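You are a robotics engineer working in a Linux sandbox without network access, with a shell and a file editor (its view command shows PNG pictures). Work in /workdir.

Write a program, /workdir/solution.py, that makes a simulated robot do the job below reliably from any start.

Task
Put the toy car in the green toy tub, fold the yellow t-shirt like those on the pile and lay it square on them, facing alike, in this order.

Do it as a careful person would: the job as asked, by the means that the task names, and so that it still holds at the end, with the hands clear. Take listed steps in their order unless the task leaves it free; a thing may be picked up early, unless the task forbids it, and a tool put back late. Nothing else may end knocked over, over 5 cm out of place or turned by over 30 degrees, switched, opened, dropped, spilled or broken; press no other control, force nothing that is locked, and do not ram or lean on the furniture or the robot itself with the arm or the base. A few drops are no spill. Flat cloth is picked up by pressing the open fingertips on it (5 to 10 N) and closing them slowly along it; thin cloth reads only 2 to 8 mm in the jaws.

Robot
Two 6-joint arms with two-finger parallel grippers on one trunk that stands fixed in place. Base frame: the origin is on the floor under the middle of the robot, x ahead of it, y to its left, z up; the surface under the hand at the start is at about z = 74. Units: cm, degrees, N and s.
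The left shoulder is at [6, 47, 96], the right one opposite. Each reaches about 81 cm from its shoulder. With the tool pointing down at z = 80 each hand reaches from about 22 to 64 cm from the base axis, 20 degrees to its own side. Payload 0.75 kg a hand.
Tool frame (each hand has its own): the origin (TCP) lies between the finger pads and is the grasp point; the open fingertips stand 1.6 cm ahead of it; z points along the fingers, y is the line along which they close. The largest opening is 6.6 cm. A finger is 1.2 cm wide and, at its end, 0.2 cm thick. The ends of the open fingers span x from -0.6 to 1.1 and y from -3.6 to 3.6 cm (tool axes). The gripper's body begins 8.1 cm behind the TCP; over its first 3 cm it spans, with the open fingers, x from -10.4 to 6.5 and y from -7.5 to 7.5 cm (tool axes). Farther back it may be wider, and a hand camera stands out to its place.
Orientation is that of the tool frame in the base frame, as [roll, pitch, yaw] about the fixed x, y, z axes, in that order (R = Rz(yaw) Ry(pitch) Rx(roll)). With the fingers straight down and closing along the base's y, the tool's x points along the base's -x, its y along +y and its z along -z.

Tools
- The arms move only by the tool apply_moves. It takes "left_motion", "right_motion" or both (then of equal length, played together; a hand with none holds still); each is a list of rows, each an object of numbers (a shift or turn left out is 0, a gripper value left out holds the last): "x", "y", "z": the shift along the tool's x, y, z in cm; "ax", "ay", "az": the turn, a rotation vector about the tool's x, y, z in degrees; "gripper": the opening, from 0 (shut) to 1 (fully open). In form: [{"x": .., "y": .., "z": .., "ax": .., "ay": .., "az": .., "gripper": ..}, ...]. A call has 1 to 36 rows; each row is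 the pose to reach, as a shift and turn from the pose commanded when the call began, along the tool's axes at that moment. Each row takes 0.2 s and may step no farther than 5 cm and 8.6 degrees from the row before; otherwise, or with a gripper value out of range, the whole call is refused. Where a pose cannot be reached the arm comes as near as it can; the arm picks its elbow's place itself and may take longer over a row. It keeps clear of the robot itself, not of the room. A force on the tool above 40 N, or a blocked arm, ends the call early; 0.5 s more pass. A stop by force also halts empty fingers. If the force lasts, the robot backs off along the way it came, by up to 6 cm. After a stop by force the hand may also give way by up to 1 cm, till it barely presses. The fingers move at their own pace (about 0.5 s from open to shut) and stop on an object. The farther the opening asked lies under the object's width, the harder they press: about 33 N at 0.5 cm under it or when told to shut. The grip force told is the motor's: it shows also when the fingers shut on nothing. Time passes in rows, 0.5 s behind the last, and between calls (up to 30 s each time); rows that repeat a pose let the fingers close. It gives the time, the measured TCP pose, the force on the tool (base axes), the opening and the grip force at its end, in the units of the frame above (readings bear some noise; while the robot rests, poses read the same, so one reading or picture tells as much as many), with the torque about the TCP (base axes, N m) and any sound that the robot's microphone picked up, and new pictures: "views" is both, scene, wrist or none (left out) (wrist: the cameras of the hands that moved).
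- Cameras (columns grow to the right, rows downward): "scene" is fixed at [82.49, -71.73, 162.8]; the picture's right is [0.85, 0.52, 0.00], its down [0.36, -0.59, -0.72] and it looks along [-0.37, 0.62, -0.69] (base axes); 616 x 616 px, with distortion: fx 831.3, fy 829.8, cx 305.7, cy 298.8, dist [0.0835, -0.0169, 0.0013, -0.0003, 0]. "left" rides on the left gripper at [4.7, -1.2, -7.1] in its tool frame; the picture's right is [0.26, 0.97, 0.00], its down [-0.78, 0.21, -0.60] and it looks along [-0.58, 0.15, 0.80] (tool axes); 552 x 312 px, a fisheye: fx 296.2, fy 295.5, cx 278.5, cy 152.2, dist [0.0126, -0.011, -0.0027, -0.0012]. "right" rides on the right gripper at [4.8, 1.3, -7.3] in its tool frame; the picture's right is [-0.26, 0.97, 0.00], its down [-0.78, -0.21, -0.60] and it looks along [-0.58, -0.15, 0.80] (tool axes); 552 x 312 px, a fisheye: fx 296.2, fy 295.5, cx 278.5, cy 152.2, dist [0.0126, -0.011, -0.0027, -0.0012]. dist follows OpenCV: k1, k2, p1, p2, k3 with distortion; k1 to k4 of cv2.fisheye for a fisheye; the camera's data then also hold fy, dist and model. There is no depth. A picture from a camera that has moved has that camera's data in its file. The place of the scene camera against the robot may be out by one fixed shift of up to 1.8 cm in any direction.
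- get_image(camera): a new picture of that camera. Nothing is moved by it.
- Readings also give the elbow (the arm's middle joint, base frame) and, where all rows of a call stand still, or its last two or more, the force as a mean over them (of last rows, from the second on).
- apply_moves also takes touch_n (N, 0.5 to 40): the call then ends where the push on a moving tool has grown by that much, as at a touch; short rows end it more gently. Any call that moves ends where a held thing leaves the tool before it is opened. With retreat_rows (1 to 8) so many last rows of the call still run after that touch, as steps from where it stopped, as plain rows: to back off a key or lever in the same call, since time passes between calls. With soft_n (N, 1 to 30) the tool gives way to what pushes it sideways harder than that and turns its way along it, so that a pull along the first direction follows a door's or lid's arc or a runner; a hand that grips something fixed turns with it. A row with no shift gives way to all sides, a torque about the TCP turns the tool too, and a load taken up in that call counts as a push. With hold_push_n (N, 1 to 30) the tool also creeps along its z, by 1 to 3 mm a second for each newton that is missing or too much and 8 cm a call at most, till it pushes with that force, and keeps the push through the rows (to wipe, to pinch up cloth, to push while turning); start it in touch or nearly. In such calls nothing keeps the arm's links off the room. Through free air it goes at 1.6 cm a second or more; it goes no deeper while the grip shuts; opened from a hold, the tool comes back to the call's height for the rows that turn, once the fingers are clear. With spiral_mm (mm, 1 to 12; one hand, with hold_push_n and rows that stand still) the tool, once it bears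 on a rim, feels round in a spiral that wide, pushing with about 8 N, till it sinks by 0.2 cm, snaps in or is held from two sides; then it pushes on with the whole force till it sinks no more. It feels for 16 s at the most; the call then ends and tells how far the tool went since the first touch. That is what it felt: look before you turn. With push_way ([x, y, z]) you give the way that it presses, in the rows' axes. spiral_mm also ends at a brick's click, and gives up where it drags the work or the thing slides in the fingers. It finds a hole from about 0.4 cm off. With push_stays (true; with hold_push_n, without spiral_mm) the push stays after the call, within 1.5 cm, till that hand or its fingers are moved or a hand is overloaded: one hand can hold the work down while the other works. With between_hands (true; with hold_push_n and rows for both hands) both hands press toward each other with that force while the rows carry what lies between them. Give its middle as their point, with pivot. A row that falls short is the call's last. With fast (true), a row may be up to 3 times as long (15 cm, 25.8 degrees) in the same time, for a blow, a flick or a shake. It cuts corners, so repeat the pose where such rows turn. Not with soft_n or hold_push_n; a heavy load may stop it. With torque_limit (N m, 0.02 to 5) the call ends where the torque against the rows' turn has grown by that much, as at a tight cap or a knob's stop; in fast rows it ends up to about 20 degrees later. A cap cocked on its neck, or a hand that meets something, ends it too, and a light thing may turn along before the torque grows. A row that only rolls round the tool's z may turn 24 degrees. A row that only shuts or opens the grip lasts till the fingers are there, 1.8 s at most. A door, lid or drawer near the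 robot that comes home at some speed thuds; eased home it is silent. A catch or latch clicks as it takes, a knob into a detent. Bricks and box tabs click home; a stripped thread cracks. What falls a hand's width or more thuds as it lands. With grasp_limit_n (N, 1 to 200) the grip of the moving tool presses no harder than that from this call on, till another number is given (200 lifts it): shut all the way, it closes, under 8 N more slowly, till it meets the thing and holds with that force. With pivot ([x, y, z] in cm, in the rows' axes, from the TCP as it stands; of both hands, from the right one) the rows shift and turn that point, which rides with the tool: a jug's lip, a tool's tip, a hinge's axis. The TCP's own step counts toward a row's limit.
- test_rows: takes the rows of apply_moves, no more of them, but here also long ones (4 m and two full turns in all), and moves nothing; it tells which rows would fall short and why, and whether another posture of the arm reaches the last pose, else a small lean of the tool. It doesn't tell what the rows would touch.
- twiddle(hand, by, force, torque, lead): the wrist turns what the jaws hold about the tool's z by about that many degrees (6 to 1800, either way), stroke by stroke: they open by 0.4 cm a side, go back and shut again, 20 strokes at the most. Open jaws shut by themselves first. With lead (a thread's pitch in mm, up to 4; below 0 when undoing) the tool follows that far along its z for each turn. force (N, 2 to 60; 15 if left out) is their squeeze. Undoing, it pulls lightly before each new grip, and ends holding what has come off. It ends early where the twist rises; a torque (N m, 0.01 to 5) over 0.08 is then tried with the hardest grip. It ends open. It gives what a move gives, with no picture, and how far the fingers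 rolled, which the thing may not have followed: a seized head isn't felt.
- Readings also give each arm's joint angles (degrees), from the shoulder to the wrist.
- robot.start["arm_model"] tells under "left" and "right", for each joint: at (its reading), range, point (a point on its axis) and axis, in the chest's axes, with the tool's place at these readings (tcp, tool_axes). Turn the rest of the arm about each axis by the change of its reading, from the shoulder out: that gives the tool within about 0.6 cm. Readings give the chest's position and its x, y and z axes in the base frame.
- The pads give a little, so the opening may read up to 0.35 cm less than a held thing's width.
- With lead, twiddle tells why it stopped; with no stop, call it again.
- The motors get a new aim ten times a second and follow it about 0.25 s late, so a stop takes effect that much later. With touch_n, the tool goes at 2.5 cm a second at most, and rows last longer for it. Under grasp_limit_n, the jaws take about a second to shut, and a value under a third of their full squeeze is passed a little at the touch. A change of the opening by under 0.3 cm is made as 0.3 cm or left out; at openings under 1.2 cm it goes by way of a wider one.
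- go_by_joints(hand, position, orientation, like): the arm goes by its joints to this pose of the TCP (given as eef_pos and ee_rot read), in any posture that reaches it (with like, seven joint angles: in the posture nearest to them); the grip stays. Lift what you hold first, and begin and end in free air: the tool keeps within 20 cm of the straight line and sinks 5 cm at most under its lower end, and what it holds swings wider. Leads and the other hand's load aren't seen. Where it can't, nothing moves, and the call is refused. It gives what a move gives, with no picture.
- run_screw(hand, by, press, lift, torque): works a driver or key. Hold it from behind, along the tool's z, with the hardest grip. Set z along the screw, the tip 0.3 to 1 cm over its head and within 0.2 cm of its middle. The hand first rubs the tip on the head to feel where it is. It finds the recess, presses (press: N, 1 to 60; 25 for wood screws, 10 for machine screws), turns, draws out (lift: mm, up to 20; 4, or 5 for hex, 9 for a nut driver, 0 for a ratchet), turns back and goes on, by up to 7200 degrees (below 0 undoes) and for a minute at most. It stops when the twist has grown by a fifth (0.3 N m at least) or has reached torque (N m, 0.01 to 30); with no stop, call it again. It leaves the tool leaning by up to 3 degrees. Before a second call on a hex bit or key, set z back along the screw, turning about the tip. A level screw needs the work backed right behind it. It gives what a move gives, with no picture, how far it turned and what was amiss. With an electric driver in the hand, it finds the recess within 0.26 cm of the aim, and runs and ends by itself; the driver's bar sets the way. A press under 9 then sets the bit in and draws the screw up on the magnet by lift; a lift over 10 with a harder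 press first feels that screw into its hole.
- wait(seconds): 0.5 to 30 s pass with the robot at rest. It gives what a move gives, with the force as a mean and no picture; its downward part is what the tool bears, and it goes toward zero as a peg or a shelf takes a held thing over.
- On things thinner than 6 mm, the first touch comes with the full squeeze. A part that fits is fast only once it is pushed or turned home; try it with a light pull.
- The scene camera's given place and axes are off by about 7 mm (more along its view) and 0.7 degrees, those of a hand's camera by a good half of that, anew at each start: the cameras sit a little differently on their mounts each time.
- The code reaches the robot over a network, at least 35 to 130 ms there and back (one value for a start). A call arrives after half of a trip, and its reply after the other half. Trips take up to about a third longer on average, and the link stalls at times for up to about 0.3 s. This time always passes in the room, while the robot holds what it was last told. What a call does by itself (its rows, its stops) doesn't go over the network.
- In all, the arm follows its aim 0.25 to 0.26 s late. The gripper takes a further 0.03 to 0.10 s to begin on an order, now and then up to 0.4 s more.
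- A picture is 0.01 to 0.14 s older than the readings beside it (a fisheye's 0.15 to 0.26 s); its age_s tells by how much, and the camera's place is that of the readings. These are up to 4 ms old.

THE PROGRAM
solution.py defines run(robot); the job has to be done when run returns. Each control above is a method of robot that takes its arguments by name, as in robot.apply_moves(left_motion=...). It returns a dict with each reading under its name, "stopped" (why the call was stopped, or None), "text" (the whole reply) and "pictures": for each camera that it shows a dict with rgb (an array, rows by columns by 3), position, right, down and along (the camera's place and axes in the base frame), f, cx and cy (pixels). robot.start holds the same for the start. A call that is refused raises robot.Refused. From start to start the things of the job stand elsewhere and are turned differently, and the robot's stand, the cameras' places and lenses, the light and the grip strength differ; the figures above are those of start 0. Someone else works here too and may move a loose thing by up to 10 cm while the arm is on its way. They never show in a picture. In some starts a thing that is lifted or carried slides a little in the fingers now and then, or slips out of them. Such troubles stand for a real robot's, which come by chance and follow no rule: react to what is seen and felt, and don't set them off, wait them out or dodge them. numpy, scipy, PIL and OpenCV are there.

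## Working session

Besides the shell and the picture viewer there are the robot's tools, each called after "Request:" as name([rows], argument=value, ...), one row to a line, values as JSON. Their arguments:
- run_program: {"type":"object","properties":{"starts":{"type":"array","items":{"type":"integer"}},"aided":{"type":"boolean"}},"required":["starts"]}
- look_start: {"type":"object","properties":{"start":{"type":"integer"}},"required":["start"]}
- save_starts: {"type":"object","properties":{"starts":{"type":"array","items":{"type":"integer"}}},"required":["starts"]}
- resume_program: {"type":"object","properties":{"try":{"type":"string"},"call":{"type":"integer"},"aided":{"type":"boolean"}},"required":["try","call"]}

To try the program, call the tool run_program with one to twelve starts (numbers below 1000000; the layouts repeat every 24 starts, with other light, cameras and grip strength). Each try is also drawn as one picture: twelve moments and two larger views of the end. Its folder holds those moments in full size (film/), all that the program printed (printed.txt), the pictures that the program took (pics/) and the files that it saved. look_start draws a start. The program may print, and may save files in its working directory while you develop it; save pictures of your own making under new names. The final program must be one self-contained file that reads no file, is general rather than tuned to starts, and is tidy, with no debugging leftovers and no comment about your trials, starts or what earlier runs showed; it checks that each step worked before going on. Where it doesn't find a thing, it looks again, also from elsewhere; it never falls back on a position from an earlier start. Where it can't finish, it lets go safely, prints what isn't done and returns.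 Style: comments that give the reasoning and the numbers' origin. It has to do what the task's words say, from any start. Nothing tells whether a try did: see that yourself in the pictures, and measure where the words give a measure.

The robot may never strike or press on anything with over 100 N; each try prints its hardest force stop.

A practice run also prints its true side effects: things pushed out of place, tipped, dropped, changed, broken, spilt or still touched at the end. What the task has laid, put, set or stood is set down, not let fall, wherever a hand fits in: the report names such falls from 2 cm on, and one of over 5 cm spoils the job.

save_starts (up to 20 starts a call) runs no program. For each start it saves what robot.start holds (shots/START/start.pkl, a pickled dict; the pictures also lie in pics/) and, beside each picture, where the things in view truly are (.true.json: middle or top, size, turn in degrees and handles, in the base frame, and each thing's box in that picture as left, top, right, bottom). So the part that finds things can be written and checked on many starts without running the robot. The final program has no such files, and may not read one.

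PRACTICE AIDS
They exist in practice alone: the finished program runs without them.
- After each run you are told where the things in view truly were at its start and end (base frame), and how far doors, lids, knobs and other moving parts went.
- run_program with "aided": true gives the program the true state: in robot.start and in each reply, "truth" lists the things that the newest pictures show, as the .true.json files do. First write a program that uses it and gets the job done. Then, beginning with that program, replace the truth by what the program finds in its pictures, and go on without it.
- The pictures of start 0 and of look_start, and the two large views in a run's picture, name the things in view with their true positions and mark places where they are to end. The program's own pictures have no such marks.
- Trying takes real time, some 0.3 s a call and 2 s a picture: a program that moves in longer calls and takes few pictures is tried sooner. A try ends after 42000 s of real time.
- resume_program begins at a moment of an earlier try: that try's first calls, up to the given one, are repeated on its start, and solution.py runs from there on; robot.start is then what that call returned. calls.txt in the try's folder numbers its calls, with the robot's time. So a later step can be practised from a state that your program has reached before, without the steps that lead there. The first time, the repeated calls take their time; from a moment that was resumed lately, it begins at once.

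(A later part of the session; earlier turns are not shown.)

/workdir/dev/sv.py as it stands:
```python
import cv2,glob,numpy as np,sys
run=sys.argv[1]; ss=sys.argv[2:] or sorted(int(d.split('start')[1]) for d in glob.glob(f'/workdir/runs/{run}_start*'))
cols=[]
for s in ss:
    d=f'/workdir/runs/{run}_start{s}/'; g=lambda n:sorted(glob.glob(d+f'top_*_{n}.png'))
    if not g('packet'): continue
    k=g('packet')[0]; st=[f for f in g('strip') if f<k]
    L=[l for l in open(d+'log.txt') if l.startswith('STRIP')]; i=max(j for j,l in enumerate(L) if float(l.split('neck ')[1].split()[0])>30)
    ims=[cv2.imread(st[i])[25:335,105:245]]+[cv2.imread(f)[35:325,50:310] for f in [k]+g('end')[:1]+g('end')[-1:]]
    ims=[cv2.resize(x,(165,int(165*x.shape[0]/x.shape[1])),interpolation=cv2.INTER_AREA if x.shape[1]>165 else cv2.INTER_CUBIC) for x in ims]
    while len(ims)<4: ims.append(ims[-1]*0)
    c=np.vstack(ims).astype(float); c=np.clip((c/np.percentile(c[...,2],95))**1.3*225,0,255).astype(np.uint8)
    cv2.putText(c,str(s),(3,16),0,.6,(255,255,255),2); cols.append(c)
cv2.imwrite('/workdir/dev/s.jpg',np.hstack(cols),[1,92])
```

Request:
run_program(starts=[168,170,172,173,175,176,179,180,181,182,184,190], aided=false)

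```text
start 168: the program ran to its end; ended at 283 s after 160 calls; force stops 0; side effects: none; picture: runs/059_start168/film.png
truly, at the start (base frame, cm): toy car middle [36.4, 4.7, 76.2], turned 9.0 degrees; toy tub top [56.8, 14.3, 74.4], turned -116.0 degrees; yellow t-shirt middle [53.1, -23.9, 74.2], its own corners (two of the hem, then the upper outer ends) [[32.2, -43.3, 74.2], [28.1, -10.2, 74.2], [61.4, 2.5, 74.3], [67.6, -47.6, 74.3]], the middle of its top edge [73.2, -21.5, 74.2], 100% lying open; green toy tub middle [56.8, 14.3, 76.2], turned -116.0 degrees; folded blue t-shirt middle [47.9, -66.8, 77.1], turned -109.0 degrees; folded red t-shirt middle [48.8, -66.6, 75.0], turned -111.0 degrees
truly, at the end (base frame, cm): toy car middle [56.4, 14.6, 76.6], turned 62.0 degrees; toy tub top [56.8, 14.3, 74.4], turned -116.0 degrees; yellow t-shirt middle [46.3, -66.0, 79.7], its own corners (two of the hem, then the upper outer ends) [[55.7, -65.1, 78.7], [51.0, -69.9, 78.3], [51.6, -62.8, 79.7], [50.7, -71.1, 80.5]], the middle of its top edge [56.0, -69.9, 78.7], 27% lying open; folded blue t-shirt middle [47.9, -66.8, 77.1], turned -109.0 degrees; folded red t-shirt middle [48.8, -66.6, 75.0], turned -111.0 degrees; green toy tub middle [56.8, 14.3, 76.2], turned -116.0 degrees
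The shirt is folded to 21.8 x 19.8 cm and lies within 1.4 cm of the pile's edges.

start 170: the program ran to its end; ended at 302 s after 158 calls; force stops 0; side effects: none; picture: runs/059_start170/film.png
truly, at the start (base frame, cm): toy car middle [34.1, 5.4, 76.2], turned 75.0 degrees; toy tub top [47.3, 14.6, 74.4], turned -100.0 degrees; yellow t-shirt middle [49.2, -24.7, 74.2], its own corners (two of the hem, then the upper outer ends) [[28.9, -44.7, 74.2], [23.8, -11.8, 74.2], [56.7, 2.0, 74.3], [64.5, -47.9, 74.3]], the middle of its top edge [69.2, -21.6, 74.2], 100% lying open; green toy tub middle [47.3, 14.6, 76.2], turned -100.0 degrees
truly, at the end (base frame, cm): toy car middle [47.5, 14.6, 76.6], turned 80.0 degrees; toy tub top [47.3, 14.6, 74.4], turned -100.0 degrees; yellow t-shirt middle [36.5, -67.5, 79.5], its own corners (two of the hem, then the upper outer ends) [[46.6, -66.3, 79.3], [44.3, -70.8, 78.3], [40.1, -61.5, 79.5], [40.8, -72.4, 80.3]], the middle of its top edge [47.0, -68.8, 78.8], 26% lying open; green toy tub middle [47.3, 14.6, 76.2], turned -100.0 degrees; folded blue t-shirt middle [37.0, -67.7, 77.1], turned -96.0 degrees; folded red t-shirt middle [38.0, -68.0, 75.0], turned -99.0 degrees
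The shirt is folded to 21.4 x 18.1 cm and lies within 0.6 cm of the pile's edges.

start 172: the program ran to its end; ended at 287 s after 157 calls; force stops 0; side effects: none; picture: runs/059_start172/film.png
truly, at the start (base frame, cm): toy car middle [31.1, 11.9, 76.2], turned 154.0 degrees; toy tub top [48.1, 13.2, 74.4], turned -100.0 degrees; yellow t-shirt middle [53.1, -18.9, 74.2], its own corners (two of the hem, then the upper outer ends) [[32.2, -38.3, 74.2], [28.1, -5.2, 74.2], [61.4, 7.6, 74.3], [67.6, -42.5, 74.3]], the middle of its top edge [73.2, -16.4, 74.2], 100% lying open; green toy tub middle [48.1, 13.2, 76.2], turned -100.0 degrees
truly, at the end (base frame, cm): toy car middle [47.9, 13.1, 76.6], turned 79.0 degrees; toy tub top [48.1, 13.2, 74.4], turned -100.0 degrees; yellow t-shirt middle [48.4, -58.3, 79.8], its own corners (two of the hem, then the upper outer ends) [[55.8, -58.3, 78.7], [51.2, -61.4, 78.3], [53.1, -52.6, 79.1], [53.9, -63.5, 80.4]], the middle of its top edge [58.4, -59.4, 78.3], 25% lying open; folded blue t-shirt middle [50.0, -58.8, 77.1], turned -96.0 degrees; folded red t-shirt middle [51.0, -59.1, 75.0], turned -99.0 degrees; green toy tub middle [48.1, 13.2, 76.2], turned -100.0 degrees
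The shirt is folded to 23.1 x 17.7 cm and lies within 1.1 cm of the pile's edges.

start 173: the program ran to its end; ended at 314 s after 170 calls; force stops 0; side effects: none; picture: runs/059_start173/film.png
truly, at the start (base frame, cm): toy car middle [46.3, 12.7, 76.2], turned -65.0 degrees; toy tub top [64.2, 23.7, 74.4], turned -94.0 degrees; yellow t-shirt middle [58.1, -18.9, 74.2], its own corners (two of the hem, then the upper outer ends) [[37.2, -38.3, 74.2], [33.1, -5.2, 74.2], [66.4, 7.5, 74.3], [72.6, -42.6, 74.3]], the middle of its top edge [78.2, -16.5, 74.2], 100% lying open
truly, at the end (base frame, cm): toy car middle [63.3, 23.5, 76.6], turned -79.0 degrees; toy tub top [63.4, 23.9, 74.4], turned -92.0 degrees; yellow t-shirt middle [49.7, -62.9, 79.6], its own corners (two of the hem, then the upper outer ends) [[57.9, -63.3, 78.8], [58.7, -65.3, 78.3], [52.5, -57.4, 79.1], [55.7, -63.9, 80.4]], the middle of its top edge [60.0, -58.8, 78.3], 26% lying open; folded blue t-shirt middle [50.6, -63.3, 77.1], turned -72.0 degrees; folded red t-shirt middle [51.5, -62.2, 75.0], turned -75.0 degrees; green toy tub middle [63.4, 23.9, 76.2], turned -92.0 degrees
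The shirt is folded to 21.3 x 19.9 cm and lies within 1.8 cm of the pile's edges.

start 175: the program ran to its end; ended at 302 s after 167 calls; force stops 0; side effects: none; picture: runs/059_start175/film.png
truly, at the start (base frame, cm): toy car middle [36.6, 20.1, 76.2], turned 141.0 degrees; toy tub top [49.7, 20.3, 74.4], turned -97.0 degrees; yellow t-shirt middle [58.1, -18.9, 74.2], its own corners (two of the hem, then the upper outer ends) [[37.2, -38.3, 74.2], [33.1, -5.2, 74.2], [66.4, 7.5, 74.3], [72.6, -42.6, 74.3]], the middle of its top edge [78.2, -16.5, 74.2], 100% lying open; green toy tub middle [49.7, 20.3, 76.2], turned -97.0 degrees
truly, at the end (base frame, cm): toy car middle [49.6, 19.4, 76.6], turned -96.0 degrees; toy tub top [49.7, 20.3, 74.4], turned -97.0 degrees; yellow t-shirt middle [56.3, -55.9, 79.5], its own corners (two of the hem, then the upper outer ends) [[65.9, -57.1, 78.8], [60.7, -58.4, 78.9], [61.4, -51.2, 79.5], [61.9, -58.1, 79.6]], the middle of its top edge [67.5, -54.9, 78.5], 28% lying open; green toy tub middle [49.7, 20.3, 76.2], turned -97.0 degrees; folded blue t-shirt middle [58.2, -56.0, 77.1], turned -85.0 degrees; folded red t-shirt middle [59.5, -55.3, 75.0], turned -88.0 degrees
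Not done: laying the folded shirt square on the pile (an edge lies 2.6 cm off the pile's)

start 176: the program ran to its end; ended at 281 s after 155 calls; force stops 0; side effects: none; picture: runs/059_start176/film.png
truly, at the start (base frame, cm): toy car middle [29.4, 6.4, 76.2], turned -46.0 degrees; toy tub top [48.9, 13.0, 74.4], turned -103.0 degrees; yellow t-shirt middle [48.1, -23.9, 74.2], its own corners (two of the hem, then the upper outer ends) [[27.2, -43.3, 74.2], [23.1, -10.2, 74.2], [56.4, 2.5, 74.3], [62.6, -47.6, 74.3]], the middle of its top edge [68.2, -21.5, 74.2], 100% lying open; green toy tub middle [48.9, 13.0, 76.2], turned -103.0 degrees; folded blue t-shirt middle [37.1, -62.3, 77.1], turned -90.0 degrees; folded red t-shirt middle [38.1, -62.0, 75.0], turned -92.0 degrees
truly, at the end (base frame, cm): toy car middle [48.8, 12.6, 76.6], turned 79.0 degrees; toy tub top [48.9, 13.0, 74.4], turned -103.0 degrees; yellow t-shirt middle [35.9, -61.9, 79.5], its own corners (two of the hem, then the upper outer ends) [[44.7, -60.5, 78.6], [44.1, -64.4, 78.6], [40.0, -56.3, 79.1], [41.3, -65.9, 80.4]], the middle of its top edge [46.6, -61.9, 78.6], 27% lying open; folded blue t-shirt middle [37.1, -62.3, 77.1], turned -90.0 degrees; folded red t-shirt middle [38.1, -62.0, 75.0], turned -92.0 degrees; green toy tub middle [48.9, 13.0, 76.2], turned -103.0 degrees
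The shirt is folded to 22.0 x 18.9 cm and lies within 1.2 cm of the pile's edges.

start 179: the program ran to its end; ended at 296 s after 155 calls; force stops 0; side effects: none; picture: runs/059_start179/film.png
truly, at the start (base frame, cm): toy car middle [41.1, -6.3, 76.2], turned 83.0 degrees; toy tub top [55.3, 9.4, 74.4], turned -56.0 degrees; yellow t-shirt middle [47.3, -30.1, 74.2], its own corners (two of the hem, then the upper outer ends) [[26.1, -49.1, 74.2], [22.5, -16.0, 74.2], [56.1, -3.8, 74.3], [61.4, -54.0, 74.3]], the middle of its top edge [67.5, -28.0, 74.2], 100% lying open; green toy tub middle [55.3, 9.4, 76.2], turned -56.0 degrees
truly, at the end (base frame, cm): toy car middle [54.8, 9.2, 76.6], turned 122.0 degrees; toy tub top [55.3, 9.4, 74.4], turned -56.0 degrees; yellow t-shirt middle [48.3, -73.6, 79.6], its own corners (two of the hem, then the upper outer ends) [[56.1, -69.4, 79.2], [57.3, -72.6, 78.8], [50.4, -67.2, 79.1], [54.6, -75.0, 80.5]], the middle of its top edge [57.3, -67.1, 78.3], 28% lying open; green toy tub middle [55.3, 9.4, 76.2], turned -56.0 degrees
The shirt is folded to 22.0 x 19.8 cm and lies within 1.7 cm of the pile's edges.

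start 180: the program ran to its end; ended at 308 s after 169 calls; force stops 0; side effects: none; picture: runs/059_start180/film.png
truly, at the start (base frame, cm): toy car middle [36.8, 18.0, 76.2], turned -102.0 degrees; toy tub top [49.9, 28.8, 74.4], turned -71.0 degrees; yellow t-shirt middle [48.1, -13.9, 74.2], its own corners (two of the hem, then the upper outer ends) [[27.2, -33.3, 74.2], [23.1, -0.2, 74.2], [56.4, 12.5, 74.3], [62.6, -37.5, 74.3]], the middle of its top edge [68.2, -11.4, 74.2], 100% lying open; green toy tub middle [49.9, 28.8, 76.2], turned -71.0 degrees
truly, at the end (base frame, cm): toy car middle [50.2, 28.4, 76.6], turned -70.0 degrees; toy tub top [49.9, 28.8, 74.4], turned -71.0 degrees; yellow t-shirt middle [39.4, -51.1, 79.5], its own corners (two of the hem, then the upper outer ends) [[47.7, -53.2, 79.1], [46.1, -56.4, 78.6], [45.5, -48.5, 79.8], [44.6, -55.6, 80.2]], the middle of its top edge [49.9, -55.7, 78.3], 27% lying open; folded blue t-shirt middle [40.0, -51.6, 77.1], turned -111.0 degrees; folded red t-shirt middle [40.9, -51.2, 75.0], turned -114.0 degrees; green toy tub middle [49.9, 28.8, 76.2], turned -71.0 degrees
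The shirt is folded to 22.4 x 18.3 cm and lies within 1.0 cm of the pile's edges.

start 181: the program ran to its end; ended at 292 s after 159 calls; force stops 0; side effects: none; picture: runs/059_start181/film.png
truly, at the start (base frame, cm): toy car middle [36.4, 13.4, 76.2], turned 7.0 degrees; toy tub top [49.7, 11.8, 74.4], turned -99.0 degrees; yellow t-shirt middle [48.1, -23.9, 74.2], its own corners (two of the hem, then the upper outer ends) [[27.2, -43.3, 74.2], [23.1, -10.2, 74.2], [56.4, 2.5, 74.3], [62.6, -47.6, 74.3]], the middle of its top edge [68.2, -21.5, 74.2], 100% lying open; green toy tub middle [49.7, 11.8, 76.2], turned -99.0 degrees
truly, at the end (base frame, cm): toy car middle [49.7, 11.5, 76.6], turned 80.0 degrees; toy tub top [49.7, 11.8, 74.4], turned -99.0 degrees; yellow t-shirt middle [40.9, -64.6, 79.6], its own corners (two of the hem, then the upper outer ends) [[49.7, -61.0, 78.4], [48.2, -65.9, 78.3], [44.1, -58.9, 79.8], [47.0, -65.7, 80.3]], the middle of its top edge [51.1, -61.5, 78.3], 25% lying open; folded blue t-shirt middle [41.8, -63.9, 77.1], turned -75.0 degrees; folded red t-shirt middle [42.8, -62.7, 75.0], turned -78.0 degrees; green toy tub middle [49.7, 11.8, 76.2], turned -99.0 degrees
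The shirt is folded to 21.9 x 18.3 cm and lies within 1.4 cm of the pile's edges.

start 182: the program ran to its end; ended at 318 s after 170 calls; force stops 0; side effects: none; picture: runs/059_start182/film.png
truly, at the start (base frame, cm): toy car middle [33.0, 9.9, 76.2], turned 150.0 degrees; toy tub top [46.3, 10.5, 74.4], turned -102.0 degrees; yellow t-shirt middle [58.0, -24.0, 74.2], its own corners (two of the hem, then the upper outer ends) [[36.9, -43.2, 74.2], [33.1, -10.2, 74.2], [66.5, 2.4, 74.3], [72.3, -47.8, 74.3]], the middle of its top edge [78.2, -21.7, 74.2], 100% lying open; green toy tub middle [46.3, 10.5, 76.2], turned -102.0 degrees; folded blue t-shirt middle [50.6, -61.8, 77.1], turned -78.0 degrees; folded red t-shirt middle [51.7, -60.6, 75.0], turned -80.0 degrees
truly, at the end (base frame, cm): toy car middle [46.1, 10.0, 76.6], turned 78.0 degrees; toy tub top [46.3, 10.5, 74.4], turned -102.0 degrees; yellow t-shirt middle [50.2, -62.1, 79.6], its own corners (two of the hem, then the upper outer ends) [[57.2, -59.4, 79.1], [53.9, -62.8, 79.0], [55.3, -56.3, 79.3], [56.3, -64.2, 79.5]], the middle of its top edge [62.3, -61.1, 78.3], 28% lying open; folded blue t-shirt middle [50.6, -61.8, 77.1], turned -78.0 degrees; folded red t-shirt middle [51.7, -60.6, 75.0], turned -80.0 degrees; green toy tub middle [46.3, 10.5, 76.2], turned -102.0 degrees
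Not done: laying the folded shirt square on the pile (an edge lies 2.7 cm off the pile's)

start 184: the program ran to its end; ended at 333 s after 181 calls; force stops 0; side effects: none; picture: runs/059_start184/film.png
truly, at the start (base frame, cm): toy car middle [36.5, 7.2, 76.2], turned 20.0 degrees; toy tub top [56.4, 10.5, 74.4], turned -89.0 degrees; yellow t-shirt middle [48.1, -28.9, 74.2], its own corners (two of the hem, then the upper outer ends) [[27.2, -48.3, 74.2], [23.1, -15.2, 74.2], [56.4, -2.5, 74.3], [62.6, -52.6, 74.3]], the middle of its top edge [68.2, -26.5, 74.2], 100% lying open; folded blue t-shirt middle [41.4, -64.3, 77.1], turned -95.0 degrees; folded red t-shirt middle [42.4, -64.5, 75.0], turned -98.0 degrees; green toy tub middle [56.4, 10.5, 76.2], turned -89.0 degrees
truly, at the end (base frame, cm): toy car middle [55.8, 11.2, 76.6], turned 89.0 degrees; toy tub top [56.4, 10.5, 74.4], turned -89.0 degrees; yellow t-shirt middle [40.5, -64.5, 79.8], its own corners (two of the hem, then the upper outer ends) [[49.4, -63.9, 78.4], [42.7, -66.1, 79.0], [46.2, -59.4, 79.7], [45.8, -69.0, 79.6]], the middle of its top edge [51.2, -65.0, 78.3], 25% lying open; folded blue t-shirt middle [41.4, -64.3, 77.1], turned -95.0 degrees; folded red t-shirt middle [42.4, -64.5, 75.0], turned -98.0 degrees; green toy tub middle [56.4, 10.5, 76.2], turned -89.0 degrees
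The shirt is folded to 22.8 x 17.8 cm and lies within 1.4 cm of the pile's edges.

start 190: the program ran to its end; ended at 305 s after 160 calls; force stops 0; side effects: none; picture: runs/059_start190/film.png
truly, at the start (base frame, cm): toy car middle [35.0, 0.7, 76.2], turned -21.0 degrees; toy tub top [57.2, 11.8, 74.4], turned -91.0 degrees; yellow t-shirt middle [53.1, -23.9, 74.2], its own corners (two of the hem, then the upper outer ends) [[32.2, -43.3, 74.2], [28.1, -10.2, 74.2], [61.4, 2.5, 74.3], [67.6, -47.6, 74.3]], the middle of its top edge [73.2, -21.5, 74.2], 100% lying open; green toy tub middle [57.2, 11.8, 76.2], turned -91.0 degrees
truly, at the end (base frame, cm): toy car middle [57.5, 11.0, 76.6], turned -88.0 degrees; toy tub top [57.2, 11.8, 74.4], turned -91.0 degrees; yellow t-shirt middle [49.2, -69.3, 79.4], its own corners (two of the hem, then the upper outer ends) [[58.2, -68.0, 79.0], [58.8, -72.4, 79.0], [52.5, -63.0, 79.0], [55.5, -72.5, 79.6]], the middle of its top edge [60.3, -66.1, 78.3], 27% lying open; folded blue t-shirt middle [49.7, -69.2, 77.1], turned -77.0 degrees; folded red t-shirt middle [50.7, -67.9, 75.0], turned -79.0 degrees; green toy tub middle [57.2, 11.8, 76.2], turned -91.0 degrees; fan capacitor middle [35.4, 75.5, 74.9], turned -84.0 degrees
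The shirt is folded to 22.3 x 19.4 cm and lies within 1.4 cm of the pile's edges.
```

```bash
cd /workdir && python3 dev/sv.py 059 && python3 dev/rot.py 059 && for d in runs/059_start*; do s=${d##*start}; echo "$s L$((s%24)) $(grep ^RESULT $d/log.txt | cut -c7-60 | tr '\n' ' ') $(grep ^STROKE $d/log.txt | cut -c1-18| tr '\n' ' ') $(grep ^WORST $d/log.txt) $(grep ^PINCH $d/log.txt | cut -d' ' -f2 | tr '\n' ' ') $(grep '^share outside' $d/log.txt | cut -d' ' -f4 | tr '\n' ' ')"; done
```

```text
Traceback (most recent call last):
  File "/workdir/dev/rot.py", line 10, in <module>
    B=[ast.literal_eval(x) for x in g('  TRUTH folded blue t-shirt')]; b0,b1=B[0],B[-k]; c,s=np.cos(np.radians(pile[2])),np.sin(np.radians(pile[2])); dv=np.array([[c,s],[-s,c]])@(np.array(b1['centre'])-b0['centre'])[:2]
                                                                             ~^^^
IndexError: list index out of range
```

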